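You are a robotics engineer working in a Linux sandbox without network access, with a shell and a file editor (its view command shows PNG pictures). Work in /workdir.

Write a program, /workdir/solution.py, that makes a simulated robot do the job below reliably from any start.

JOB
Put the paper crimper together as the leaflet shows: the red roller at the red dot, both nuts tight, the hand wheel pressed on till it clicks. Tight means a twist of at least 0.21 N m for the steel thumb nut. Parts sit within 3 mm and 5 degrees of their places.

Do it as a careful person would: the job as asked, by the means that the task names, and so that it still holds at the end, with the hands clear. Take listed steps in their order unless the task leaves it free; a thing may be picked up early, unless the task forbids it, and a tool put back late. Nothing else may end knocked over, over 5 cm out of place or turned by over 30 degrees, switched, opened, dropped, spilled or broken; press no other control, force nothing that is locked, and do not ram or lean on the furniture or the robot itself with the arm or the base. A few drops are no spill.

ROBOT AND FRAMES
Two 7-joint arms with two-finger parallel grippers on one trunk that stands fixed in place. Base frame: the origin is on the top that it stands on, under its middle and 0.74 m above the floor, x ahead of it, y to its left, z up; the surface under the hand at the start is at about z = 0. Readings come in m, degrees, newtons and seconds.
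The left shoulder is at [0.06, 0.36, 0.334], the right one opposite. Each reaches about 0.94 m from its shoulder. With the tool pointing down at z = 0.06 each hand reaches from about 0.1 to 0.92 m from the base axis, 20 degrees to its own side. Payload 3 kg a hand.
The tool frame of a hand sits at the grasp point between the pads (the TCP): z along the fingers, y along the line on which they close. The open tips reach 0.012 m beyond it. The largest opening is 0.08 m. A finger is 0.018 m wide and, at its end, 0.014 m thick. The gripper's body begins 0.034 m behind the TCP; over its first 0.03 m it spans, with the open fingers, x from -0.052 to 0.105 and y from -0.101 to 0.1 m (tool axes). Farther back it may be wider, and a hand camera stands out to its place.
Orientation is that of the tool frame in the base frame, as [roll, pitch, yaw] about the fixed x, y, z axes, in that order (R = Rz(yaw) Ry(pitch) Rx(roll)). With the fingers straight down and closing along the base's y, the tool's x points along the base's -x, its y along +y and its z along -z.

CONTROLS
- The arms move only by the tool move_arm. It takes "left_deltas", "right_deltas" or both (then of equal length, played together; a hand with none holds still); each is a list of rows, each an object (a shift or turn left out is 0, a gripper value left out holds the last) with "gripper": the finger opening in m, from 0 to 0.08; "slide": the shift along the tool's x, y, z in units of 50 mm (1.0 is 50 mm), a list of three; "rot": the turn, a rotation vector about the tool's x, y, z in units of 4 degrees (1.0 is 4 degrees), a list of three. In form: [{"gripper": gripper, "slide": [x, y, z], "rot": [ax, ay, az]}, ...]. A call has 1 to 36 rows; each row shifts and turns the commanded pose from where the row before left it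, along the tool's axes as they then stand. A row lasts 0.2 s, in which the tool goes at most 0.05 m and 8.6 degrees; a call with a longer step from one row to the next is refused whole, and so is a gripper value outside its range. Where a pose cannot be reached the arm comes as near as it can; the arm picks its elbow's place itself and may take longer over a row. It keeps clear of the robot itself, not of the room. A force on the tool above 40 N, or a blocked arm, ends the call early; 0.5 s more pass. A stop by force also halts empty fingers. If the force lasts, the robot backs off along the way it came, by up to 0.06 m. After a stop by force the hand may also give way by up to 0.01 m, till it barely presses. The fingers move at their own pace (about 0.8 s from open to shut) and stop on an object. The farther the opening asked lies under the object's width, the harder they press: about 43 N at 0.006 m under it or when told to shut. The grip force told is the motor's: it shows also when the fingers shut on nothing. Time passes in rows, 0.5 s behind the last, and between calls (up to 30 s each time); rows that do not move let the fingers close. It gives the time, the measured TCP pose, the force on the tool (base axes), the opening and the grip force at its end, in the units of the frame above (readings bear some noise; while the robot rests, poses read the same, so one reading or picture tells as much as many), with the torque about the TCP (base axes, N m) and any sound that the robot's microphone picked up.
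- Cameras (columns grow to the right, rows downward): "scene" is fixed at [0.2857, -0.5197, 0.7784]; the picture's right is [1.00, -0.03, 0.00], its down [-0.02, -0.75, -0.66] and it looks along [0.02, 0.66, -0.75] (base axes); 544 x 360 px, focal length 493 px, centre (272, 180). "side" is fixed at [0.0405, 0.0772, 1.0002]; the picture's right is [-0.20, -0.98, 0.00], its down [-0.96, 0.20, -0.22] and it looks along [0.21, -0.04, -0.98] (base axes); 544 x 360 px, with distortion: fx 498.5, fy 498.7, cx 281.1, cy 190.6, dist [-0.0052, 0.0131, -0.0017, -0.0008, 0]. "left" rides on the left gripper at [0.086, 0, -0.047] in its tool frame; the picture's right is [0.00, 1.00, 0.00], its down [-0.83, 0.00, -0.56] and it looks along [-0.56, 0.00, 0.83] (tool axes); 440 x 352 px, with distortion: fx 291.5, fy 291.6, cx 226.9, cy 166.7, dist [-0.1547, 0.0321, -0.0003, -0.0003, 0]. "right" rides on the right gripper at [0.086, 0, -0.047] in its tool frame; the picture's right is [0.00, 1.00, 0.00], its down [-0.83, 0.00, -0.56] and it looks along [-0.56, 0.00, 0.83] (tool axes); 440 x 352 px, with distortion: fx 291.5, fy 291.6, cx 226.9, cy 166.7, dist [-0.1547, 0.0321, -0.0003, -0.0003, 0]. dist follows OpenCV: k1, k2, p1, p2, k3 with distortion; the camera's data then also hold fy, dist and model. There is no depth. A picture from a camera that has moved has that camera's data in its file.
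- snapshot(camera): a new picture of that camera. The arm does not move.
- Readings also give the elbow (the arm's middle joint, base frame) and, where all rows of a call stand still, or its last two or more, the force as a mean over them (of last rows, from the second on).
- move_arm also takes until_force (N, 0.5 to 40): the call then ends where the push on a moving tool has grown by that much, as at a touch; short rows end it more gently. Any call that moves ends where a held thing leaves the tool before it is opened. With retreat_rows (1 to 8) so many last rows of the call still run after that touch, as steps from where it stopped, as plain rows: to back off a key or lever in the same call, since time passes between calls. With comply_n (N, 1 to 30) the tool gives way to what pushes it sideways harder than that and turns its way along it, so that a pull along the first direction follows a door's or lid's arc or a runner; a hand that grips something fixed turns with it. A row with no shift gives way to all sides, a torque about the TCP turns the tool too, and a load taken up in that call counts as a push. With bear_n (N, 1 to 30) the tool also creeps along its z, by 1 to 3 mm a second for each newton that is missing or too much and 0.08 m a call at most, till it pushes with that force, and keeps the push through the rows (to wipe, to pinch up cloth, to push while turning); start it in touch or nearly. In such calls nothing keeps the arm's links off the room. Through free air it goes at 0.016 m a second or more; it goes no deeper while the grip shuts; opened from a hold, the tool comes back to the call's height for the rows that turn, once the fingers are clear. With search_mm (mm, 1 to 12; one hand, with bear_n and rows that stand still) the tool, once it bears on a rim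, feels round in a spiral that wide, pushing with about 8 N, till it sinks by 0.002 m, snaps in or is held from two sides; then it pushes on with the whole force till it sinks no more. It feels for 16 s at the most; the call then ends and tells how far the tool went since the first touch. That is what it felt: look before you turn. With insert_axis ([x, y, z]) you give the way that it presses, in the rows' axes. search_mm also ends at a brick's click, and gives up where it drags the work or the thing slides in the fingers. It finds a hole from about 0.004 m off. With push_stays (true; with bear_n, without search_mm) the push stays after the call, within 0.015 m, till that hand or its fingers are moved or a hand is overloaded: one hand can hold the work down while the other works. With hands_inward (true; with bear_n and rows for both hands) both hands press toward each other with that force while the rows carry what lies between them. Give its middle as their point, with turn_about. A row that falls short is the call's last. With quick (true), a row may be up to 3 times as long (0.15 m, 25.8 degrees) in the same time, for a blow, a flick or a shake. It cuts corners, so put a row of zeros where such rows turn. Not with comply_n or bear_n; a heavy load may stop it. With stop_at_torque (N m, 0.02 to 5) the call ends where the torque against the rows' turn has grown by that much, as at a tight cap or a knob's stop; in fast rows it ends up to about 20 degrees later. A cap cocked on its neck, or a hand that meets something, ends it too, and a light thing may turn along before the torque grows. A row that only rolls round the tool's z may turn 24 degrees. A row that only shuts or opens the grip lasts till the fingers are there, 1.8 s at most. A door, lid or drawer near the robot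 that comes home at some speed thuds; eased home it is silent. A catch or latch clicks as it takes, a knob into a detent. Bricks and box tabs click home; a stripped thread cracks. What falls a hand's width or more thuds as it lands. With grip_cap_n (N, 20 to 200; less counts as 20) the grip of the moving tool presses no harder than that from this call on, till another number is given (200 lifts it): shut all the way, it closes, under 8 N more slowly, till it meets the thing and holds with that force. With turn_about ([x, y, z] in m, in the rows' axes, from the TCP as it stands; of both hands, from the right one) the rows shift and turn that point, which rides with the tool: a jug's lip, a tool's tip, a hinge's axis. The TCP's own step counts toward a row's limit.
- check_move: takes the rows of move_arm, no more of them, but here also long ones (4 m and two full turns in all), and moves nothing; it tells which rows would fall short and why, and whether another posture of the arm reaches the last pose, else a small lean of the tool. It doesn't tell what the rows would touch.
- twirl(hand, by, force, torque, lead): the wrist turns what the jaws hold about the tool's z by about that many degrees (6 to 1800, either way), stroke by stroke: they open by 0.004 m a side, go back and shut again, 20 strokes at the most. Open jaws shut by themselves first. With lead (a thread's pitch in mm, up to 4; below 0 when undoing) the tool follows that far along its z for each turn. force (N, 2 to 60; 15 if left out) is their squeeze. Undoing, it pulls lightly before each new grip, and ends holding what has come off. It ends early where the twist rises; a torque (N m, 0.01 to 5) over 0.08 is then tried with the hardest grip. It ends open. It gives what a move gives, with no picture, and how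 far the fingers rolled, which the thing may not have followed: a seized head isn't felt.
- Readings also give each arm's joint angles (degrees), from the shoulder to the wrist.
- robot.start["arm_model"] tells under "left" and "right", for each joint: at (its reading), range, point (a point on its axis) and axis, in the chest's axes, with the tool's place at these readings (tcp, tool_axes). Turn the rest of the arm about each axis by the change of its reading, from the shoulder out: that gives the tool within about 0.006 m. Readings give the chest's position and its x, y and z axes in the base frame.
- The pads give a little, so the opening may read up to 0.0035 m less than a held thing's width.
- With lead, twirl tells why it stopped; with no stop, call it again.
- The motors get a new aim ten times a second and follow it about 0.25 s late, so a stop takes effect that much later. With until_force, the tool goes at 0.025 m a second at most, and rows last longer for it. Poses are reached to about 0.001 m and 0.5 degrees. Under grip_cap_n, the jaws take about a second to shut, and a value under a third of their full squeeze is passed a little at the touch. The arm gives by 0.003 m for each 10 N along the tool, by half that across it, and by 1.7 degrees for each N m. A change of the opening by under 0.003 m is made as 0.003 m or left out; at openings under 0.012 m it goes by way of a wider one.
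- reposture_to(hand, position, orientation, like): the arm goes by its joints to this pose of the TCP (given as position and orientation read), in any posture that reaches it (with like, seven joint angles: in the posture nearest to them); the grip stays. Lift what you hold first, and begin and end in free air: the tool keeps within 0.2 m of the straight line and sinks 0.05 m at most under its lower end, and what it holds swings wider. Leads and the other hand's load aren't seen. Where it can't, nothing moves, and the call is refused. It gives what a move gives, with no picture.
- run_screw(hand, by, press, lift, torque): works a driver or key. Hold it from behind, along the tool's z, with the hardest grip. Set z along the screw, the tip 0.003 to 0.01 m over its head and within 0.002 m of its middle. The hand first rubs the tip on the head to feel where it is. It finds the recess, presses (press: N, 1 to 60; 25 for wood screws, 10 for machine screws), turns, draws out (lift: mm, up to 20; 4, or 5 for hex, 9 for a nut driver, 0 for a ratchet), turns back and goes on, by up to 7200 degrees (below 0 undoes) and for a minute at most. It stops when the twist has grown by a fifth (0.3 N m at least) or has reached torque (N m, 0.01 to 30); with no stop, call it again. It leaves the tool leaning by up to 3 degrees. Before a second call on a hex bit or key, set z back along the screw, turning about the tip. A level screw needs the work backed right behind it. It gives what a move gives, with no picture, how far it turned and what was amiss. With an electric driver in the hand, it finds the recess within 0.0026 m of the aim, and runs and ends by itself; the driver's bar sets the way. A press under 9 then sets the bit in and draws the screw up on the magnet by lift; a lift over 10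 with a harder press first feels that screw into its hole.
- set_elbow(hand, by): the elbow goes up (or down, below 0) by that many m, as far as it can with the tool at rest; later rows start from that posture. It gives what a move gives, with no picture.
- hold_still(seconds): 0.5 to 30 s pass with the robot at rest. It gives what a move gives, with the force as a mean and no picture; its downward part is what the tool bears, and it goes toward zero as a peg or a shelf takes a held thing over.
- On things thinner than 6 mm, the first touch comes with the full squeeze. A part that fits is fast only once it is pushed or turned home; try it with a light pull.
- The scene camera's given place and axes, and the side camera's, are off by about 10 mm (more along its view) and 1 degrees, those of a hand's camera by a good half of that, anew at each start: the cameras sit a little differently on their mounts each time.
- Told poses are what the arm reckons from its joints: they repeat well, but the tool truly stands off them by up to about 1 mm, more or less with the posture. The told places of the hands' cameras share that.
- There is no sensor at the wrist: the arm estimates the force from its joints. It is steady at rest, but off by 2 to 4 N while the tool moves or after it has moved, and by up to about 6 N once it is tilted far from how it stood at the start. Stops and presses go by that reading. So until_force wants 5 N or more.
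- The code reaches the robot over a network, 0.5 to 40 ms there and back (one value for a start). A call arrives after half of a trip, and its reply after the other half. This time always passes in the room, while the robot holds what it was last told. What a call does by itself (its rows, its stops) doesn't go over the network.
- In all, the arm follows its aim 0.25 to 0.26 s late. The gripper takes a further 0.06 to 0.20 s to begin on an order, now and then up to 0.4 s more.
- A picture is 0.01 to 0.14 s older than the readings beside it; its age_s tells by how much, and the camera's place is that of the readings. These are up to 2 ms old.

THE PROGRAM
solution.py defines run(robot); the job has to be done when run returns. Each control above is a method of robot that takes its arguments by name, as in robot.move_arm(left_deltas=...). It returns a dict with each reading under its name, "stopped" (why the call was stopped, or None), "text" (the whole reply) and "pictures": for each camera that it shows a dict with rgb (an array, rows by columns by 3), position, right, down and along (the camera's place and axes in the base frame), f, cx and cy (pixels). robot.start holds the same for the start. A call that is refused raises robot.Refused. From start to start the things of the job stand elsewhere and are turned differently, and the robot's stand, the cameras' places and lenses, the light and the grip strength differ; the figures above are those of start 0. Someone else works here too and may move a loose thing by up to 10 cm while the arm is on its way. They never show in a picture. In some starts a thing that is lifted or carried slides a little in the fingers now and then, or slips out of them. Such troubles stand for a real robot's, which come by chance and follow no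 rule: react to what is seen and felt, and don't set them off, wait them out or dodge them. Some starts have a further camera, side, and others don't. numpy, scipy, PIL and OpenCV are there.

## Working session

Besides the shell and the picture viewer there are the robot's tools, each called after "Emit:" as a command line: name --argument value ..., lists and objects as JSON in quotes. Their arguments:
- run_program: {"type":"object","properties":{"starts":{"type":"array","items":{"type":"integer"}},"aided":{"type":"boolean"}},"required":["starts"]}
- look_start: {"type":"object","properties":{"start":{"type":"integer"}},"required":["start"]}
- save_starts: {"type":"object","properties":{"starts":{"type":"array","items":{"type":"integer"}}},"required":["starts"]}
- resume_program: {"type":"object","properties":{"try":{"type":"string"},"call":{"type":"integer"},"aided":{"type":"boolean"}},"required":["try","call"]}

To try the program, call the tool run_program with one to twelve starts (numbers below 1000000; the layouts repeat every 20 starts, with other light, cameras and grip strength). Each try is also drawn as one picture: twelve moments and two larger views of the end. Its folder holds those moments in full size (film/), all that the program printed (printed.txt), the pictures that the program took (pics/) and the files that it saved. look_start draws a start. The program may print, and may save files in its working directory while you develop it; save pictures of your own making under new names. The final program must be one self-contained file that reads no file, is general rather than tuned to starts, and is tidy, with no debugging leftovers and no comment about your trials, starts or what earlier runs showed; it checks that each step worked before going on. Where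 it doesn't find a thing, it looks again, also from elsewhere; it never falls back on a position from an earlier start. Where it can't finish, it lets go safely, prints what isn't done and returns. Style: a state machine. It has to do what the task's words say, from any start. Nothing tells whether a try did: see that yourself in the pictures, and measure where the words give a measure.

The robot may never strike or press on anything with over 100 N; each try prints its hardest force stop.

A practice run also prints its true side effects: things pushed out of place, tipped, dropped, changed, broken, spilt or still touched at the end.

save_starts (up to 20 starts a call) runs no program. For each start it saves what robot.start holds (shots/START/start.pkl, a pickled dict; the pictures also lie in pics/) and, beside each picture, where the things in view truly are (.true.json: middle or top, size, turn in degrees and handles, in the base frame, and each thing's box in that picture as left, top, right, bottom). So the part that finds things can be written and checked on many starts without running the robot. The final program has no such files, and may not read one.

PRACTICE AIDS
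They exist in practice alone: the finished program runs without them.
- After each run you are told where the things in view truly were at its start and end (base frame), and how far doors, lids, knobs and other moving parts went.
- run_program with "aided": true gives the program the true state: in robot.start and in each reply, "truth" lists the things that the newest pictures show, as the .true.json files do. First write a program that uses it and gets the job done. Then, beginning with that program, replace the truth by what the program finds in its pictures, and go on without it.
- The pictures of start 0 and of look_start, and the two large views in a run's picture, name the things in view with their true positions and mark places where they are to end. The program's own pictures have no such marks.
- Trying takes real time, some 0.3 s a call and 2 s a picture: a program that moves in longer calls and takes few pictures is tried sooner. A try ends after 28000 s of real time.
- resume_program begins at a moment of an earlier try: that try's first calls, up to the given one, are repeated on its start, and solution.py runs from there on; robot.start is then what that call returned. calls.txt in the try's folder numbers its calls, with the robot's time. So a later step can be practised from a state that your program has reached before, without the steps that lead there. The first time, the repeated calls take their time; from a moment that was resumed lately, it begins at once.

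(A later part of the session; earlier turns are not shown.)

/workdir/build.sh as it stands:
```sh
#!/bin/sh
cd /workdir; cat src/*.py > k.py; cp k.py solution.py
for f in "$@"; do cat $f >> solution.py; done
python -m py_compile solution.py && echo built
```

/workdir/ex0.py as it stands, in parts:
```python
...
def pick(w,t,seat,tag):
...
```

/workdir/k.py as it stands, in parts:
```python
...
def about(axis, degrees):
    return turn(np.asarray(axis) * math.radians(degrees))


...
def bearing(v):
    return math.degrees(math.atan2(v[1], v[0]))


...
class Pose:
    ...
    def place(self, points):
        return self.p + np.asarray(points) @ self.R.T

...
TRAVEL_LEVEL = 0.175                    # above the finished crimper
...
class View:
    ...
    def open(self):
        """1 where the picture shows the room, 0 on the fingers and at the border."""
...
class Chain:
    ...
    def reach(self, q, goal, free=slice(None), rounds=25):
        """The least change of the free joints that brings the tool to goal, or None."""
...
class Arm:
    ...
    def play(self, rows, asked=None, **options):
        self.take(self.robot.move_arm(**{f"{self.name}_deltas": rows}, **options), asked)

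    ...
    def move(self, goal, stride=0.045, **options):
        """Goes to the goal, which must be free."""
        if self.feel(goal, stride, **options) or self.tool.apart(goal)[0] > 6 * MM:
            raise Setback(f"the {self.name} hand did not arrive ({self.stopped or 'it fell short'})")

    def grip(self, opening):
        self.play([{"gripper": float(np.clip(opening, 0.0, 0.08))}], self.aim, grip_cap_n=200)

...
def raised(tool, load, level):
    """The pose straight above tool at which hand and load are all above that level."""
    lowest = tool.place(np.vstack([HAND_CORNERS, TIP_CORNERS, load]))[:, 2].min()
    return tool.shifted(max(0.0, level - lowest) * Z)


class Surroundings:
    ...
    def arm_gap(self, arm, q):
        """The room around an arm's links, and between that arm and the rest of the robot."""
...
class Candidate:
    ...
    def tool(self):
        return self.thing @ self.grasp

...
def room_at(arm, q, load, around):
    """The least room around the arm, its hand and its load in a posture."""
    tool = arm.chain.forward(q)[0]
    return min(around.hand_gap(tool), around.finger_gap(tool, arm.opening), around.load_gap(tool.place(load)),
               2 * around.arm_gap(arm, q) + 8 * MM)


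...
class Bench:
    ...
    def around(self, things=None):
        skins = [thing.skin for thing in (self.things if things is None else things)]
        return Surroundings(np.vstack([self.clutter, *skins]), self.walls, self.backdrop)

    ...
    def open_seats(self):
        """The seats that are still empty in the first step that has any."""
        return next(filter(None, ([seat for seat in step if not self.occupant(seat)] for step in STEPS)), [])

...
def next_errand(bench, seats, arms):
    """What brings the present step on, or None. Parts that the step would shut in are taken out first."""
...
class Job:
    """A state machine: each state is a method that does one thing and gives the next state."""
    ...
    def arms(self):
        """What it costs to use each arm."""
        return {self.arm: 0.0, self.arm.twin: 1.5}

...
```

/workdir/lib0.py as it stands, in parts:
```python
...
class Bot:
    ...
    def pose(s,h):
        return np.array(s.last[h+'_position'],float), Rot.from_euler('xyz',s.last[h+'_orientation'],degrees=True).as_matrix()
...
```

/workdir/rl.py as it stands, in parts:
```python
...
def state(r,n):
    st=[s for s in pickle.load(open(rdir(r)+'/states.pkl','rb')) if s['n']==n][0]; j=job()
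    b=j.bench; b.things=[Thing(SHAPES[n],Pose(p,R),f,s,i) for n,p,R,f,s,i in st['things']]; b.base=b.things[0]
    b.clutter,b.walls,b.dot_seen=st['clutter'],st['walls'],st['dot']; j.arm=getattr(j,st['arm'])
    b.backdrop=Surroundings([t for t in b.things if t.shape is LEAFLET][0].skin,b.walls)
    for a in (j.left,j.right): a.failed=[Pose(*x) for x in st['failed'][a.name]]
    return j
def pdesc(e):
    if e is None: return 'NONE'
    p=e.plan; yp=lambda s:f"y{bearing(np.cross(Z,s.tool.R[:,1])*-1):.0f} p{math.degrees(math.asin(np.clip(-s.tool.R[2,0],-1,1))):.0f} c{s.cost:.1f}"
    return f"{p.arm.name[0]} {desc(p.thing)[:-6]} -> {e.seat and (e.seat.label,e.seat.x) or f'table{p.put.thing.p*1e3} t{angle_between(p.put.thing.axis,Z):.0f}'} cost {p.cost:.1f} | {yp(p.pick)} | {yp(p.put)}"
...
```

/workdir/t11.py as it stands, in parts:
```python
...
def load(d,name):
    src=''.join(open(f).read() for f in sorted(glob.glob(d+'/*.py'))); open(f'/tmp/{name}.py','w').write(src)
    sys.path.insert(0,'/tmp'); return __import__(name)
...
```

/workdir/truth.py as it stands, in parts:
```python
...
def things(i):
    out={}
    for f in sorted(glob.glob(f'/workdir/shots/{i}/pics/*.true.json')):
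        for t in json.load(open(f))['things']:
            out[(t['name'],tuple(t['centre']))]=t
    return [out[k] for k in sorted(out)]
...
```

```bash
cd /workdir && cat src/55_plan.py src/75_errands.py; cat rl.py
```

```text
# ---------------------------------------------------------------- choosing a grasp

# Where a round part may be held: the height and the radius of a band in mm, and a cost.
BANDS = {BUSH: [(3.5, 10.4, 0), (1, 10.4, 1)], NUT: [(3.5, 13.7, 0), (1, 13.7, 1)], WHEEL: [(7.5, 25.5, 0), (4, 25.5, 1)],
         SLEEVE: [(33, 8.8, 0), (23, 8.8, 0.5)],
         DRIVE: [(44, 4, 0), (19, 15, 1), (7, 15, 1.3)], IDLER: [(46, 4, 0), (26, 15, 1), (14, 15, 1.3)]}
# Where between the pads it may lie: how far toward the tips and how far across them in mm, and a cost.
SPOTS = [(depth, aside, depth / 15 + abs(aside) / 4 + (depth > 9) * 0.5)
         for depth in (3, 6, 8.5, 10.5) for aside in (0, -3.5, 3.5)]
SLIGHT = 0.15           # a gain in cost that is not worth a search


@dataclass
class Hold:
    """A way to hold a thing: its pose in the tool frame, and those of its poses on the bench that look alike.

    The shutting fingers draw it to their middle by sway, and may then stand off its width by play.
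    """

    pose: Pose
    width: float
    starts: "Goals"
    cost: float
    sway: float = 0.0
    play: float = 3 * MM


class Goals:
    """Poses that a thing may have, each given with a cost."""

    def __init__(self, pairs):
        self.poses = [pose for pose, _ in pairs]
        self.costs = np.array([cost for _, cost in pairs])
        self.heights = np.array([pose.p[2] for pose in self.poses])
        self.ups = np.array([pose.R[2] for pose in self.poses]).reshape(-1, 3)

    def candidates(self, hold, around, sway=0.0):
        """Those of the poses at which the hand stays off the table, cheapest first; a leaning hand costs."""
        grasp = hold.pose.shifted(sway * Y).inverse()
        room = self.heights + np.minimum((self.ups @ grasp.place(TIP_CORNERS).T).min(1) - 1.2 * MM,
                                         (self.ups @ grasp.place(HAND_CORNERS).T).min(1) - 2.5 * MM)
        costs = self.costs + np.degrees(np.arccos(np.clip(-self.ups @ grasp.axis, -1, 1))) / 45
        return [Candidate(self.poses[i], grasp, hold.width + 2 * abs(sway), around, costs[i])
                for i in np.argsort(costs.round(3), kind="stable") if room[i] > 0]


@dataclass
class Candidate:
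    """A thing's pose and the hand's pose in its frame. The room around them is worked out when asked for."""

    thing: Pose
    grasp: Pose
    width: float
    around: Surroundings
    cost: float

    @cached_property
    def tool(self):
        return self.thing @ self.grasp

    @cached_property
    def fingers(self):
        """The cost of opening the fingers here, and how far they are best opened."""
        options = []
        for cost, gap in ((0.0, 7 * MM), (0.4, 4 * MM), (1.2, 2 * MM)):
            opening = min(max(self.width + 2 * gap, 14 * MM), 0.08)
            options.append((cost + shortfall(self.around.finger_gap(self.tool, opening), 1.2 * MM, 5 * MM) / 2, opening))
            if options[-1][0] < 0.4:
                break
        return min(options)

    @cached_property
    def crowding(self):
        """The cost of what is near the hand and its fingers."""
        if self.around.hand_gap(self.tool, thinning=13) < 2.5 * MM:
            return math.inf
        cost = shortfall(self.around.hand_gap(self.tool), 2.5 * MM, 14 * MM)
        return cost + self.fingers[0] if cost < math.inf else cost

    @cached_property
    def open_above(self):
        tools = (self.tool.shifted(rise * Z) for rise in (0.01, 0.03, 0.055, 0.085, 0.12))
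        return all(self.around.hand_gap(tool) > 2 * MM and self.around.finger_gap(tool, self.fingers[1]) > MM
                   for tool in tools)


@dataclass
class Stance:
    """An arm with a thing in a certain pose: how far its hand opens there, its joint angles and their cost."""

    thing: Pose
    tool: Pose
    opening: float
    q: np.ndarray
    cost: float


@dataclass
class Plan:
    """How one arm takes a thing and where it puts it."""

    thing: Thing
    arm: Arm
    hold: Hold
    pick: Stance
    put: Stance
    cost: float


def upright(thing):
    return thing.tilt < 3


def around_the_axis(place, tilt=0.0, step=10, cost=0.0):
    """The poses at a place that lean by tilt, toward all sides, each with that cost."""
    return [(Pose(place, about(Z, yaw) @ about(Y, tilt)), cost) for yaw in range(0, 360, step)]


def plate_holds(thing):
    """The ways to hold the plate across its width, with the fingertips just over its underside."""
    starts = Goals([(Pose(thing.pose.p, thing.pose.R @ about(Z, yaw)), 0.0) for yaw in (0, 180)])
    holds = []
    for along, pitch in itertools.product(range(-65, 66, 13), range(-40, 25, 5)):
        R = tool_axes(0, pitch)
        height = 1.5 * MM - thing.shape.half - (TIP_CORNERS @ R[2]).min()
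        holds.append(Hold(Pose(np.array([along * MM, 0, height]), R).inverse(), 2 * thing.shape.boxes[0, 1, 1],
                          starts, abs(along) / 40 + abs(pitch) / 30))
    return holds


def round_holds(thing):
    """The ways to hold a round part square to its axis."""
    shape, pose = thing.shape, thing.pose
    if abs(pose.axis[2]) > 0.998:
        tilt = round(thing.tilt / 180) * 180
        leans = [(tilt, Goals(around_the_axis(pose.p, tilt)))]
    else:
        ends = [pose.axis, -pose.axis] if shape in (SLEEVE, IDLER) and thing.tilt > 60 else [pose.axis]
        leans = [(side * angle_between(axis, Z), bearing(side * axis)) for axis in ends for side in (1, -1)]
        leans = [(lean, Goals([(Pose(pose.p, about(Z, yaw) @ about(Y, lean)), 0.0)])) for lean, yaw in leans]
    holds = []
    for pitch, (lean, starts) in itertools.product(range(-64, 33, 8 if upright(thing) else 4), leans):
        R = tool_axes(0, pitch).T @ about(Y, lean)
        holds += [Hold(Pose((depth * Z + aside * X - height * R[:, 2]) * MM, R), 2 * radius * MM, starts, extra + cost)
                  for (height, radius, extra), (depth, aside, cost) in itertools.product(BANDS[shape], SPOTS)
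                  if radius > 5 or abs(wrap(lean + pitch)) < 20]
    return holds


def square_holds(thing):
    """The ways to hold a thing so that its pose in the hand is known."""
    return round_holds(thing) if thing.shape.is_round else plate_holds(thing)


def straight_holds(thing):
    """The square holds that have the thing's axis on the tool's."""
    return [hold for hold in square_holds(thing) if hold.pose.axis[2] < -0.999 and abs(hold.pose.p[0]) < MM]


def rough_holds(thing):
    """The ways to get hold of a thing that is hemmed in; it may shift as the fingers shut."""
    shape, holds = thing.shape, []
    start = Pose(thing.pose.p, about(Z, bearing(thing.pose.axis)) @ about(Y, thing.tilt))
    starts = Goals([(start, 0.0)])
    if shape in (DRIVE, IDLER) and abs(thing.tilt - 90) < 10:
        _, _, bottom, top, _ = shape.rounds[1]
        for pitch, side in itertools.product(range(-30, 21, 10), (90, -90)):
            R = tool_axes(bearing(start.axis) + side, pitch).T @ start.R
            holds.append(Hold(Pose(18 * MM * Z - (bottom + top) / 2 * R[:, 2], R), top - bottom, starts, 1.0))
    if shape.is_small and abs(start.axis[2]) < 0.998:
        for pitch, yaw in itertools.product(range(-40, 21, 10), range(0, 360, 10)):
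            R = tool_axes(yaw, pitch).T @ start.R
            across = shape.skin @ R[1]
            middle = (across.max() + across.min()) / 2
            holds += [Hold(Pose((depth * Z + aside * X) * MM - middle * Y, R), np.ptp(across), starts, cost, play=9 * MM)
                      for depth, aside, cost in SPOTS]
    elif not (shape.is_round and upright(thing)):
        holds += [replace(hold, cost=hold.cost + 1, sway=side * min(0.02, 0.035 - hold.width / 2))
                  for hold in square_holds(thing) if hold.cost < 2 for side in (1, -1)]
    return holds


def best_stance(arm, candidates, limit=math.inf):
    """The cheapest of the candidates that the arm reaches and can rise from, if it costs under limit."""
    best = None
    for option in candidates:
        if option.cost >= limit:
            break
        cost = option.cost + option.crowding
        if cost >= limit:
            continue
        guess, swivel = option.around.hint(arm, option.tool)
        if cost + guess >= limit or arm.shuns(option.tool) or not option.open_above:
            continue
        effort, q = option.around.posture(arm, option.tool, swivel)
        if cost + effort < limit:
            best, limit = Stance(option.thing, option.tool, option.fingers[1], q, cost + effort), cost + effort - SLIGHT
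    return best


def plan_move(thing, holds, goals, arms, around, limit=DEAR, enough=0.0):
    """The best plan to take a thing and bring it to one of the goals, or None; arms maps each arm to a cost.

    With goals None, only the taking is planned. The search ends with the first plan that is good enough.
    """
    options = []
    for hold in holds if goals is None or goals.poses else ():
        picks = hold.starts.candidates(hold, around, hold.sway) if hold.cost < limit else []
        puts = goals.candidates(hold, around) if goals and picks else []
        if picks and (puts or not goals):
            options.append((hold.cost + picks[0].cost + (puts[0].cost if goals else 0.0), hold, picks, puts))
    best = None
    for least, hold, picks, puts in sorted(options, key=lambda option: option[0]):
        if least >= limit or best and limit < least + enough:
            break
        if box_gap(HAND, hold.pose.place(thing.shape.skin).T) < 3 * MM:
            continue
        if hold.sway:
            picks = [pick for pick in picks if around.load_gap(thing.skin - hold.sway * pick.tool.R[:, 1]) > 2 * MM]
        for arm, extra in arms.items():
            pick = best_stance(arm, picks, limit - extra - hold.cost - (puts[0].cost if goals else 0.0))
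            if pick is None:
                continue
            cost = hold.cost + extra + pick.cost
            put = best_stance(arm, puts, limit - cost)
            if put or not goals:
                best = Plan(thing, arm, hold, pick, put, cost + (put.cost if put else 0.0))
                limit = best.cost - SLIGHT
    return best


# ---------------------------------------------------------------- deciding what to do next

@dataclass
class Errand:
    """A plan with its purpose: to bring a part to a seat or, without one, to lay it down elsewhere."""

    plan: Plan
    seat: Seat = None


def seat_goals(bench, seat):
    pose = bench.seated(seat).pose.shifted(seat.slack * MM * Z)
    if seat.shape.is_round:
        return around_the_axis(pose.p)
    return [(Pose(pose.p, pose.R @ about(Z, yaw)), 0.0) for yaw in (0, 180)]


def table_goals(bench, thing, tilts):
    """The poses on the free places of the table with one of the tilts; each of these has a cost."""
    goals = []
    for (rank, place), (tilt, cost) in itertools.product(enumerate(bench.free_places(thing)), tilts):
        middle = resting(thing.shape, place, 0.0, tilt).pose.p
        for side in (1, -1) if tilt % 180 else (1,):
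            goals += around_the_axis(middle, side * tilt, 45, cost + 0.15 * rank)
    return goals


def settled(shape, pose):
    """A part as it comes to lie when it is let go on the table in a pose."""
    tilt = angle_between(pose.axis, Z)
    if not shape.is_small:
        return Thing(shape, pose)
    return resting(shape, pose.p, 0.0, min(shape.tilts, key=lambda rest: abs(rest - tilt)), bearing(pose.axis))


def plan_seating(bench, thing, seats, arms, things, limit=DEAR):
    """The errand that brings a part straight to one of the seats among these things, or None."""
    seats = [seat for seat in seats if not set(bench.blocking(seat)) & set(things)]
    if not seats or thing.shape.is_small and not upright(thing) or set(bench.resting_on(thing)) & set(things):
        return None
    holds = straight_holds(thing) if thing.shape is NUT else square_holds(thing)
    goals = Goals([goal for seat in seats for goal in seat_goals(bench, seat)])
    plan = plan_move(thing, holds, goals, arms, bench.around(things), limit, enough=1.5)
    return plan and Errand(plan, min(seats, key=lambda seat: flat(bench.seated(seat).pose.p - plan.put.thing.p)))


def turning_tilts(thing):
    """The tilts at which to let go of a part so that it comes to lie nearer to upright, each with a cost."""
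    if thing.tilt > 120:
        return [(90, 0.0), (97, 0.2), (104, 0.6), (110, 2.0)]
    return [(0, 0.0), (7, 0.3), (14, 0.8), (21, 2.5)] if thing.shape.is_small and not upright(thing) else []


def outlook(bench, thing, arms, things):
    """What the next move of a part will cost: turning it, or else seating it."""
    if tilts := turning_tilts(thing):
        holds, goals = square_holds(thing), table_goals(bench, thing, tilts)
    else:
        holds = straight_holds(thing) if thing.shape is NUT else square_holds(thing)
        goals = [goal for seat in SEATS if seat.shape is thing.shape and not bench.occupant(seat)
                 for goal in seat_goals(bench, seat)]
    plan = plan_move(thing, holds, Goals(goals), dict.fromkeys(arms, 0.0), bench.around(things), enough=2.5)
    return plan.cost if plan else DEAR


def plan_laying(bench, thing, arms, things, tries=6):
    """The errand that lays a part on a free place, as near to upright as the hand can turn it, or None.

    Of some tries, that one is taken which is cheapest together with the move after it.
    """
    if set(bench.resting_on(thing)) & set(things):
        return None
    around, as_it_lies = bench.around(things), [(0 if upright(thing) else thing.tilt, 0.0)]
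    for family, tilts in ((square_holds, turning_tilts(thing)), (square_holds, as_it_lies), (rough_holds, as_it_lies)):
        holds, goals, best = family(thing), table_goals(bench, thing, tilts), (math.inf, None)
        for _ in range(tries):
            plan = plan_move(thing, holds, Goals(goals), arms, around, enough=2.5)
            if plan is None:
                break
            then = settled(thing.shape, plan.put.thing)
            cost = outlook(bench, then, arms, things) if tries > 1 else 0.0
            best = min(best, (plan.cost + cost, plan), key=lambda pair: pair[0])
            if cost < AWKWARD:
                break
            goals = [(pose, cost) for pose, cost in goals
                     if flat(pose.p - then.pose.p) > MM or not upright(then) and (pose.axis * then.pose.axis)[:2].sum() < 0.2]
        if best[1]:
            return Errand(best[1])
    return None


def grasp_cost(bench, thing, arms, things):
    """What it costs to take a part from among these things."""
    plan = plan_move(thing, square_holds(thing), None, dict.fromkeys(arms, 0.0), bench.around(things), 2 * AWKWARD, 2.0)
    return plan.cost if plan else 2 * AWKWARD


def later_trouble(bench, thing, seats, arms):
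    """What it will cost to take a part once these seats are filled, if that is more than it does now."""
    if level_gaps(thing.skin, bench.base.skin).min() > 0.11:
        return 0.0
    standing = bench.others(*bench.loose())
    later = grasp_cost(bench, thing, arms, standing + [bench.seated(seat) for seat in seats])
    return later if later > AWKWARD / 2 and grasp_cost(bench, thing, arms, standing) < later - 1 else 0.0


def plan_clearing(bench, places, is_freed, arms, *spared):
    """The errand that lays aside a loose part near the places without which is_freed holds, or None."""
    def distance(other):
        return level_gaps(other.skin, np.array(places)).min()

    near = sorted((other for other in bench.loose() if other not in spared and distance(other) < 0.15), key=distance)
    if not near or not is_freed(bench.others(*spared, *near)):
        return None
    culprits = (other for other in near if is_freed(bench.others(*spared, other)))
    return first(plan_laying(bench, other, arms, bench.others(other)) for other in itertools.chain(culprits, near))


def plan_rescue(bench, thing, arms):
    """The errand that lays a part aside or, where that cannot be done yet, one that is in its way."""
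    return (plan_laying(bench, thing, arms, bench.others(thing))
            or plan_clearing(bench, [thing.pose.p], lambda things: plan_laying(bench, thing, arms, things, 1), arms, thing))


def first(results):
    return next(filter(None, results), None)


def next_errand(bench, seats, arms):
    """What brings the present step on, or None. Parts that the step would shut in are taken out first."""
    parts = bench.loose(seats[0].shape)
    errand = first(plan_rescue(bench, thing, arms) for thing in bench.loose()
                   if thing not in parts and later_trouble(bench, thing, seats, arms) > AWKWARD)
    if errand:
        return errand
    urgency, limit = dict.fromkeys(parts, 0.0), math.inf
    if len(parts) > len(seats):
        urgency = {thing: later_trouble(bench, thing, SEATS[:7], arms) + 5 * (thing.foot > 5 * MM) for thing in parts}
    for thing in sorted(parts, key=lambda part: -urgency[part]):
        if better := plan_seating(bench, thing, seats, arms, bench.others(thing), min(DEAR, limit + urgency[thing])):
            errand, limit = better, better.plan.cost - urgency[thing] - 1.0
    places = [bench.seated(seat).pose.p for seat in seats]
    return (errand
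            or first(plan_clearing(bench, [thing.pose.p, *places],
                                   lambda things: plan_seating(bench, thing, seats, arms, things), arms, thing)
                     for thing in parts)
            or first(plan_rescue(bench, thing, arms) for thing in sorted(parts, key=lambda part: part.tilt)))


def viewpoints(bench, thing, arm, count=3):
    """Stances from which the arm's camera sees the thing from near and from different sides."""
    around, others, points = bench.around(), bench.others(thing), thing.skin[::5]
    options = []
    for yaw in range(0, 360, 30):
        tools = [Pose(thing.pose.p * (1, 1, 0) + (thing.top + rise) * Z - 0.2 * rise * heading(yaw), tool_axes(yaw))
                 for rise in (0.08, 0.12, 0.17)]
        candidates = [Candidate(thing.pose, thing.pose.inverse() @ tool, arm.opening, around,
                                rank / 2 + 8 * behind(points, tool.place(CAMERA), others, thing).mean())
                      for rank, tool in enumerate(tools)
                      if min(around.hand_gap(tool), around.finger_gap(tool, arm.opening)) > 0.015]
        options += filter(None, [best_stance(arm, sorted(candidates, key=lambda option: option.cost), 8.0)])
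    chosen = []
    for stance in sorted(options, key=lambda stance: stance.cost):
        if all(stance.tool.apart(other.tool)[1] > 80 for other in chosen):
            chosen.append(stance)
    return sorted(chosen[:count], key=lambda stance: stance.q[6])
from k import *
import pickle,glob,time
np.set_printoptions(precision=1,suppress=True,linewidth=200)
SHAPES={s.name:s for s in (BASE,PLATE,BLOCK,LEAFLET,BUSH,NUT,WHEEL,SLEEVE,DRIVE,IDLER,PEG)}
TN={BUSH:'brass bush',NUT:'steel thumb nut',WHEEL:'hand wheel',SLEEVE:'spacer sleeve',DRIVE:'drive roller',IDLER:'idle roller',PLATE:'bearing plate',BLOCK:'parts block'}
def rdir(r): return sorted(glob.glob(f'/workdir/runs/{r}*'))[0]
def desc(t): return f"{t.shape.name}{t.pose.p*1e3} t{t.tilt:.0f} s{t.score:.2f}"
def views(r):
    raw=pickle.load(open(rdir(r)+'/views.pkl','rb')); M={}
    for x in raw[::-1]:
        if x['hand'] not in M: m=M[x['hand']]=Mount(); m.correct(x['err']); m.grey=x['grey']
    out=[]
    for x in raw:
        v=View(x['pic'],M[x['hand']],Pose(x['p'],x['R']),x['w']); v.tag,v.n,v.truth,v.hand=x['tag'],x['n'],x['truth'],x['hand']
        v.things=[Thing(SHAPES[n],Pose(p,R),f) for n,p,R,f in x['things']]
        v.held=x['held'] and Thing(SHAPES[x['held'][0]],v.tool@Pose(*x['held'][1:])); out.append(v)
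    return out
def true_of(t,truth):
    c=[x for x in (truth or []) if x['name']==TN.get(t.shape)]
    return min(c,key=lambda x:np.linalg.norm(x['centre']-t.pose.p)) if c else None
class R_: pass
def job(i=0):
    r=R_(); r.start=pickle.load(open(f'/workdir/shots/{i}/start.pkl','rb')); return Job(r)
def state(r,n):
    st=[s for s in pickle.load(open(rdir(r)+'/states.pkl','rb')) if s['n']==n][0]; j=job()
    b=j.bench; b.things=[Thing(SHAPES[n],Pose(p,R),f,s,i) for n,p,R,f,s,i in st['things']]; b.base=b.things[0]
    b.clutter,b.walls,b.dot_seen=st['clutter'],st['walls'],st['dot']; j.arm=getattr(j,st['arm'])
    b.backdrop=Surroundings([t for t in b.things if t.shape is LEAFLET][0].skin,b.walls)
    for a in (j.left,j.right): a.failed=[Pose(*x) for x in st['failed'][a.name]]
    return j
def pdesc(e):
    if e is None: return 'NONE'
    p=e.plan; yp=lambda s:f"y{bearing(np.cross(Z,s.tool.R[:,1])*-1):.0f} p{math.degrees(math.asin(np.clip(-s.tool.R[2,0],-1,1))):.0f} c{s.cost:.1f}"
    return f"{p.arm.name[0]} {desc(p.thing)[:-6]} -> {e.seat and (e.seat.label,e.seat.x) or f'table{p.put.thing.p*1e3} t{angle_between(p.put.thing.axis,Z):.0f}'} cost {p.cost:.1f} | {yp(p.pick)} | {yp(p.put)}"
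def topview(b,label=''):
    S=700; im=np.full((int(.78*S),int(1.0*S),3),235,np.uint8); px=lambda p:np.c_[(0.64-p[:,1])*S,(0.73-p[:,0])*S].astype(int)
    C={BUSH:(0,170,220),NUT:(130,130,130),WHEEL:(0,0,0),SLEEVE:(60,60,60),DRIVE:(0,0,220),IDLER:(200,150,100),PLATE:(0,200,0),BASE:(0,110,0),BLOCK:(110,160,200),LEAFLET:(220,200,200),PEG:(0,0,0)}
    for t in sorted(b.things,key=lambda t:t.top if t.shape is not BASE else .018):
        for part in t.shape.body: cv2.fillConvexPoly(im,cv2.convexHull(px(t.pose.place(part))),C[t.shape])
        if t.shape.is_round and not upright(t): cv2.putText(im,'%.0f'%t.tilt,tuple(px(t.pose.p[None])[0]+[8,0]),0,.4,(255,0,0))
    for u in px(b.clutter): cv2.circle(im,tuple(u),2,(255,0,255),-1)
    cv2.circle(im,tuple(px(np.zeros((1,3)))[0]),int(.085*S),(0,0,0),1); x=int((.64-b.walls[1])*S); cv2.line(im,(x,0),(x,999),(0,0,0))
    cv2.putText(im,label,(10,20),0,.6,(0,0,0)); return im
```

```bash
cd /workdir && export OMP_NUM_THREADS=1 OPENBLAS_NUM_THREADS=1 && cat > t20.py <<'E'
from rl import *
j=state('027_start13',135); b=j.bench
e=next_errand(b,b.open_seats(),j.arms()); print(pdesc(e)); p=e.plan; arm=p.arm
print(p.pick.q,p.put.q, arm.chain.low,arm.chain.high)
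b.things.remove(p.thing); around=b.around(); load=p.hold.pose.place(p.thing.shape.skin); arm.opening=.017
for level in TRAVEL_LEVEL+np.array([0,.04,.09,.15]):
    s,t=raised(p.pick.tool,load,level),raised(p.put.tool,load,level)
    a,c=arm.chain.reach(p.pick.q,s),arm.chain.reach(p.put.q,t); print(level,a,c)
    for way in ([a,c],[a,arm.home,c]):
      for u,v in itertools.pairwise(way):
        qs=np.linspace(u,v,3+round(np.abs(u-v).max()/8))
        print(np.array([room_at(arm,q,load,around) for q in qs])*1e3); print(np.array([around.arm_gap(arm,q) for q in qs])*1e3)
E
timeout 200 python t20.py
```

```text
r sleeve[461.5 366.9  66. ] t0 -> ('sleeve', 66) cost 2.0 | y-140 p-8 c0.7 | y30 p-8 c0.7
[  61.7   71.7    0.    38.4   -3.3   62.6 -157. ] [56.9 38.6  0.  96.6  4.6 52.1 23.8] [-164.  -99. -164.    6. -164.  -33. -209.] [164.  99. 164. 174. 164. 179. 119.]
0.175 None [57.  26.2 -0.3 92.   4.  69.  25. ]Traceback (most recent call last):
  File "/workdir/t20.py", line 11, in <module>
    qs=np.linspace(u,v,3+round(np.abs(u-v).max()/8))
                                      ~^~
TypeError: unsupported operand type(s) for -: 'NoneType' and 'float'
```

```bash
cd /workdir && sed -n 240,260p runs/027_start1/calls.txt | cut -c1-200
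```

```text
240 402.1 s move_arm
241 404.9 s move_arm
242 404.9 s snapshot
243 409.1 s move_arm
244 459.0 s twirl
245 509.4 s twirl
246 562.6 s twirl
247 563.7 s move_arm
248 565.3 s move_arm
249 569.3 s move_arm
250 570.2 s move_arm
251 571.5 s move_arm
252 572.7 s move_arm
253 577.1 s move_arm
254 578.1 s move_arm
255 579.4 s move_arm
256 581.0 s move_arm
257 584.1 s move_arm
258 585.0 s move_arm
259 586.6 s move_arm
260 586.6 s snapshot
```

```bash
cd /workdir && cat > /tmp/exp.py <<'E'

def run(robot):
    import pickle
    np.set_printoptions(precision=2, suppress=True, linewidth=200)
    s0=pickle.load(open('/workdir/shots/0/start.pkl','rb')); robot.start=dict(s0,**robot.hold_still(seconds=0.5))
    j=Job(robot); arm=j.right
    last={}
    _take=arm.take
    def take(r,asked=None): last.update(r); _take(r,asked)
    arm.take=take
    def nut():
        r=robot.snapshot(camera='right'); c=[x for x in r['truth'] if x['name']=='steel thumb nut' and x['centre'][2]>100 or x['name']=='steel thumb nut' and .1<x['centre'][2]<1]
        return c and {k:v for k,v in c[0].items() if k in('centre','turn','yaw','turned','turn_deg')}
    r=robot.snapshot(camera='right'); print([x for x in r['truth'] if 'steel' in x['name']])
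    yaw=lambda:bearing(-arm.tool.R[:,0])
    for by in (360,120,120,120,120):
        arm.take(robot.twirl(hand='right',by=by,lead=1.25,torque=0.25,force=15)); print('twirl',by,arm.tool.p*1e3,'%.1f'%yaw(),arm.stopped,nut(),last['t'])
        if arm.stopped: print(last['text']); break
    start=Pose(arm.tool.p,arm.tool.R)
    for k in range(3):
        arm.move(start@Pose(np.zeros(3),about(Z,-12))); print('open',last['right_moment'])
        arm.grip(0.0); print('grip',last['right_moment'],last['right_finger_force'],'%.1f'%yaw(),nut())
        for i in range(8):
            arm.play([{'rot':[0,0,0.75]},{},{}]); print('  ',last['right_moment'],'%.1f'%yaw(),'%.1f'%(arm.opening*1e3),nut() if i%2 else '')
        arm.grip(0.041); print('opened',last['right_moment'],'%.1f'%yaw(),nut())
E
./build.sh /tmp/exp.py
```

```text
built
```

Emit:
resume_program --try "027_start1" --call 245 --aided true

```text
start 1: the program ran to its end; ended at 657 s after 63 calls; force stops 0; side effects: none; picture: runs/028_start1/film.png
truly, at the start (base frame, m): brass bush middle [0.378, -0.003, 0.008], turned -138.0 degrees; brass bush middle [0.281, 0.294, 0.026], turned -114.0 degrees; spacer sleeve middle [0.429, 0.414, 0.066], turned -63.0 degrees; idle roller middle [0.353, 0.253, 0.055], turned -15.0 degrees; brass bush middle [0.313, 0.08, 0.008], turned 52.0 degrees; brass bush middle [0.466, 0.127, 0.008], turned 35.0 degrees; spacer sleeve middle [0.486, -0.125, 0.066], turned -91.0 degrees; drive roller middle [0.505, 0.08, 0.062], turned 88.0 degrees; bearing plate middle [0.18, -0.016, 0.005], turned -29.0 degrees; steel thumb nut middle [0.279, 0.287, 0.009], turned 23.0 degrees; steel thumb nut middle [0.341, -0.057, 0.009], turned 97.0 degrees; hand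 wheel middle [0.495, 0.191, 0.014], turned -9.0 degrees; parts block middle [0.415, 0.372, 0.022], turned -63.0 degrees; parts block middle [0.455, -0.094, 0.022], turned -91.0 degrees; paper crimper leaflet middle [0.642, 0.167, 0.133], turned -91.0 degrees; brass thumb nut middle [0.508, -0.28, 0.009], turned 90.0 degrees
truly, at the end (base frame, m): brass bush middle [0.409, 0.141, 0.109], turned -118.0 degrees; brass bush middle [0.408, 0.11, 0.019], turned 166.0 degrees; spacer sleeve middle [0.408, 0.191, 0.058], turned 86.0 degrees; idle roller middle [0.409, 0.141, 0.062], turned 65.0 degrees; brass bush middle [0.408, 0.11, 0.109], turned 92.0 degrees; brass bush middle [0.408, 0.141, 0.019], turned 160.0 degrees; spacer sleeve middle [0.408, 0.059, 0.058], turned -40.0 degrees; drive roller middle [0.408, 0.11, 0.069], turned 88.0 degrees; bearing plate middle [0.408, 0.126, 0.103], turned -90.0 degrees; steel thumb nut middle [0.279, 0.287, 0.009], turned 23.0 degrees; steel thumb nut middle [0.408, 0.059, 0.117], turned 69.0 degrees; hand wheel middle [0.495, 0.191, 0.014], turned -9.0 degrees; parts block middle [0.455, -0.094, 0.022], turned -91.0 degrees; paper crimper leaflet middle [0.642, 0.167, 0.133], turned -91.0 degrees; heart tile middle [0.378, -0.233, 0.013], turned -86.0 degrees; parts block middle [0.415, 0.372, 0.022], turned -63.0 degrees
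, 0.627]
right_position: [0.407, 0.0595, 0.1225]
right_orientation: [-179.3, 1.8, 154.5]
right_force: [3.0, -3.0, 0.2]
right_mean force: [2.87, -2.88, 0.32]
right_moment: [0.32, 0.15, 0.1]
right_gripper_width: 0.0419
right_finger_force: 0.1
right_joint angles: [53.7, 18.6, -2.9, 128.4, -1.8, 33.3, 77.9]
right_elbow: [0.1699, -0.2181, 0.6068]
chest position: [0.0001, -0.0001, 0.334]
chest axes: [[1.0, 0.0, 0.0], [0.0, 1.0, 0.0], [0.0, 0.0, 1.0]]
fingers rolled: 11.0
strokes: 2
stopped: the twist at the wrist rose to the torque asked for
open [-0.06, -0.07, 0.04]
grip [0.26, -0.16, 0.06] 35.1 -13.2 {'centre': [0.408, 0.059, 0.117], 'yaw': 79.0}
   [0.08, 0.14, 0.22] -15.9 27.3 
   [0.08, -0.13, 0.23] -19.2 27.0 {'centre': [0.408, 0.059, 0.117], 'yaw': 79.0}
   [-0.09, 0.14, 0.07] -22.3 26.9 
   [-0.2, 0.08, 0.09] -25.3 26.7 {'centre': [0.408, 0.059, 0.117], 'yaw': 79.0}
   [-0.02, -0.05, 0.31] -27.9 26.7 
   [0.17, -0.17, 0.33] -30.8 26.7 {'centre': [0.408, 0.059, 0.117], 'yaw': 75.0}
   [0.23, -0.26, 0.36] -33.6 26.7 
   [-0.25, 0.46, 0.3] -36.5 26.7 {'centre': [0.408, 0.059, 0.117], 'yaw': 71.0}
opened [0.01, 0.22, -0.01] -37.5 {'centre': [0.408, 0.059, 0.117], 'yaw': 71.0}
open [-0.01, -0.03, -0.02]
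grip [0.27, -0.09, -0.04] 35.1 -13.1 {'centre': [0.408, 0.059, 0.117], 'yaw': 71.0}
   [-0.16, 0.18, 0.33] -15.8 27.3 
   [-0.18, 0.09, 0.14] -19.0 27.4 {'centre': [0.408, 0.059, 0.117], 'yaw': 71.0}
   [0.04, 0.25, 0.2] -21.9 27.3 
   [-0.07, 0.39, 0.21] -24.9 27.2 {'centre': [0.408, 0.059, 0.117], 'yaw': 71.0}
   [-0.07, 0.11, 0.23] -28.0 27.0 
   [0.04, -0.03, 0.07] -31.3 26.8 {'centre': [0.408, 0.059, 0.117], 'yaw': 71.0}
   [-0.1, 0.14, 0.15] -33.8 26.7 
   [0.08, 0.03, 0.34] -36.8 26.7 {'centre': [0.408, 0.059, 0.117], 'yaw': 70.0}
opened [0.0, -0.12, 0.05] -37.4 {'centre': [0.408, 0.059, 0.117], 'yaw': 70.0}
open [-0.29, 0.17, -0.15]
grip [-0.27, 0.11, -0.12] 35.0 -13.8 {'centre': [0.408, 0.059, 0.117], 'yaw': 70.0}
   [-0.11, -0.04, 0.16] -16.5 27.3 
   [-0.2, -0.07, 0.03] -19.5 27.4 {'centre': [0.408, 0.059, 0.117], 'yaw': 70.0}
   [0.19, 0.06, 0.06] -22.6 27.3 
   [0.12, -0.11, -0.11] -25.8 27.2 {'centre': [0.408, 0.059, 0.117], 'yaw': 70.0}
   [0.25, -0.2, -0.17] -28.9 27.0 
   [-0.12, 0.08, -0.25] -32.0 26.8 {'centre': [0.408, 0.059, 0.117], 'yaw': 70.0}
   [0.24, -0.23, 0.04] -34.7 26.7 
   [0.17, -0.18, 0.13] -37.4 26.7 {'centre': [0.408, 0.059, 0.117], 'yaw': 70.0}
opened [0.02, -0.14, -0.18] -37.4 {'centre': [0.408, 0.059, 0.117], 'yaw': 69.0}
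```

```bash
cd /workdir && head -30 runs/028_start1/printed.txt | cut -c1-330; sed -n 240,262p runs/028_start1/calls.txt | tr '\n' ';'
```

```text
[{'name': 'steel thumb nut', 'centre': [0.279, 0.287, 0.009], 'size': [0.028, 0.028, 0.018], 'yaw': 23.0, 'tilt': 0, 'foot_top_z': [0.0, 0.018]}, {'name': 'steel thumb nut', 'centre': [0.408, 0.059, 0.119], 'size': [0.028, 0.028, 0.018], 'yaw': 104.0, 'tilt': 0, 'foot_top_z': [0.11, 0.128]}]
twirl 360 [407.5  58.2 124.3] -0.7 None {'centre': [0.408, 0.059, 0.118], 'yaw': 104.0} 539.7
twirl 120 [407.7  59.  123.6] -60.8 None {'centre': [0.408, 0.059, 0.118], 'yaw': -16.0} 555.0
twirl 120 [407.9  58.4 123. ] -60.6 None {'centre': [0.408, 0.059, 0.117], 'yaw': -136.0} 576.9
twirl 120 [407.6  58.9 122.4] -60.8 None {'centre': [0.408, 0.059, 0.117], 'yaw': 104.0} 598.5
twirl 120 [407.   59.5 122.5] -25.5 the twist at the wrist rose to the torque asked for {'centre': [0.408, 0.059, 0.117], 'yaw': 79.0} 618.3
t: 618.3
left_position: [0.36, 0.3301, 0.6197]
left_orientation: [180.0, 0.1, 89.9]
left_force: [-2.9, 0.7, 1.3]
left_mean force: [-2.97, 0.44, 1.13]
left_moment: [-0.14, -0.39, 0.1]
left_gripper_width: 0.08
left_finger_force: 0.1
left_joint angles: [-23.0, -40.3, 15.0, 110.3, 10.3, 108.7, -98.3]
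left_elbow: [-0.0641, 0.2841, 0.627]
right_position: [0.407, 0.0595, 0.1225]
right_orientation: [-179.3, 1.8, 154.5]
right_force: [3.0, -3.0, 0.2]
right_mean force: [2.87, -2.88, 0.32]
right_moment: [0.32, 0.15, 0.1]
right_gripper_width: 0.0419
right_finger_force: 0.1
right_joint angles: [53.7, 18.6, -2.9, 128.4, -1.8, 33.3, 77.9]
right_elbow: [0.1699, -0.2181, 0.6068]
chest position: [0.0001, -0.0001, 0.334]
chest axes: [[1.0, 0.0, 0.0], [0.0, 1.0, 0.0], [0.0, 0.0, 1.0]]
fingers rolled: 11.0
strokes: 2
stopped: the twist at the wrist rose to the torque asked for
240 402.1 s move_arm;241 404.9 s move_arm;242 404.9 s snapshot;243 409.1 s move_arm;244 459.0 s twirl;245 509.4 s twirl;246 510.4 s hold_still;247 510.5 s snapshot;248 539.7 s twirl;249 539.7 s snapshot;250 555.0 s twirl;251 555.1 s snapshot;252 576.9 s twirl;253 577.0 s snapshot;254 598.5 s twirl;255 598.5 s snapshot;256 618.3 s twirl;257 618.4 s snapshot;258 619.5 s move_arm;259 621.1 s move_arm;260 621.2 s snapshot;261 622.3 s move_arm;262 623.4 s move_arm;
```

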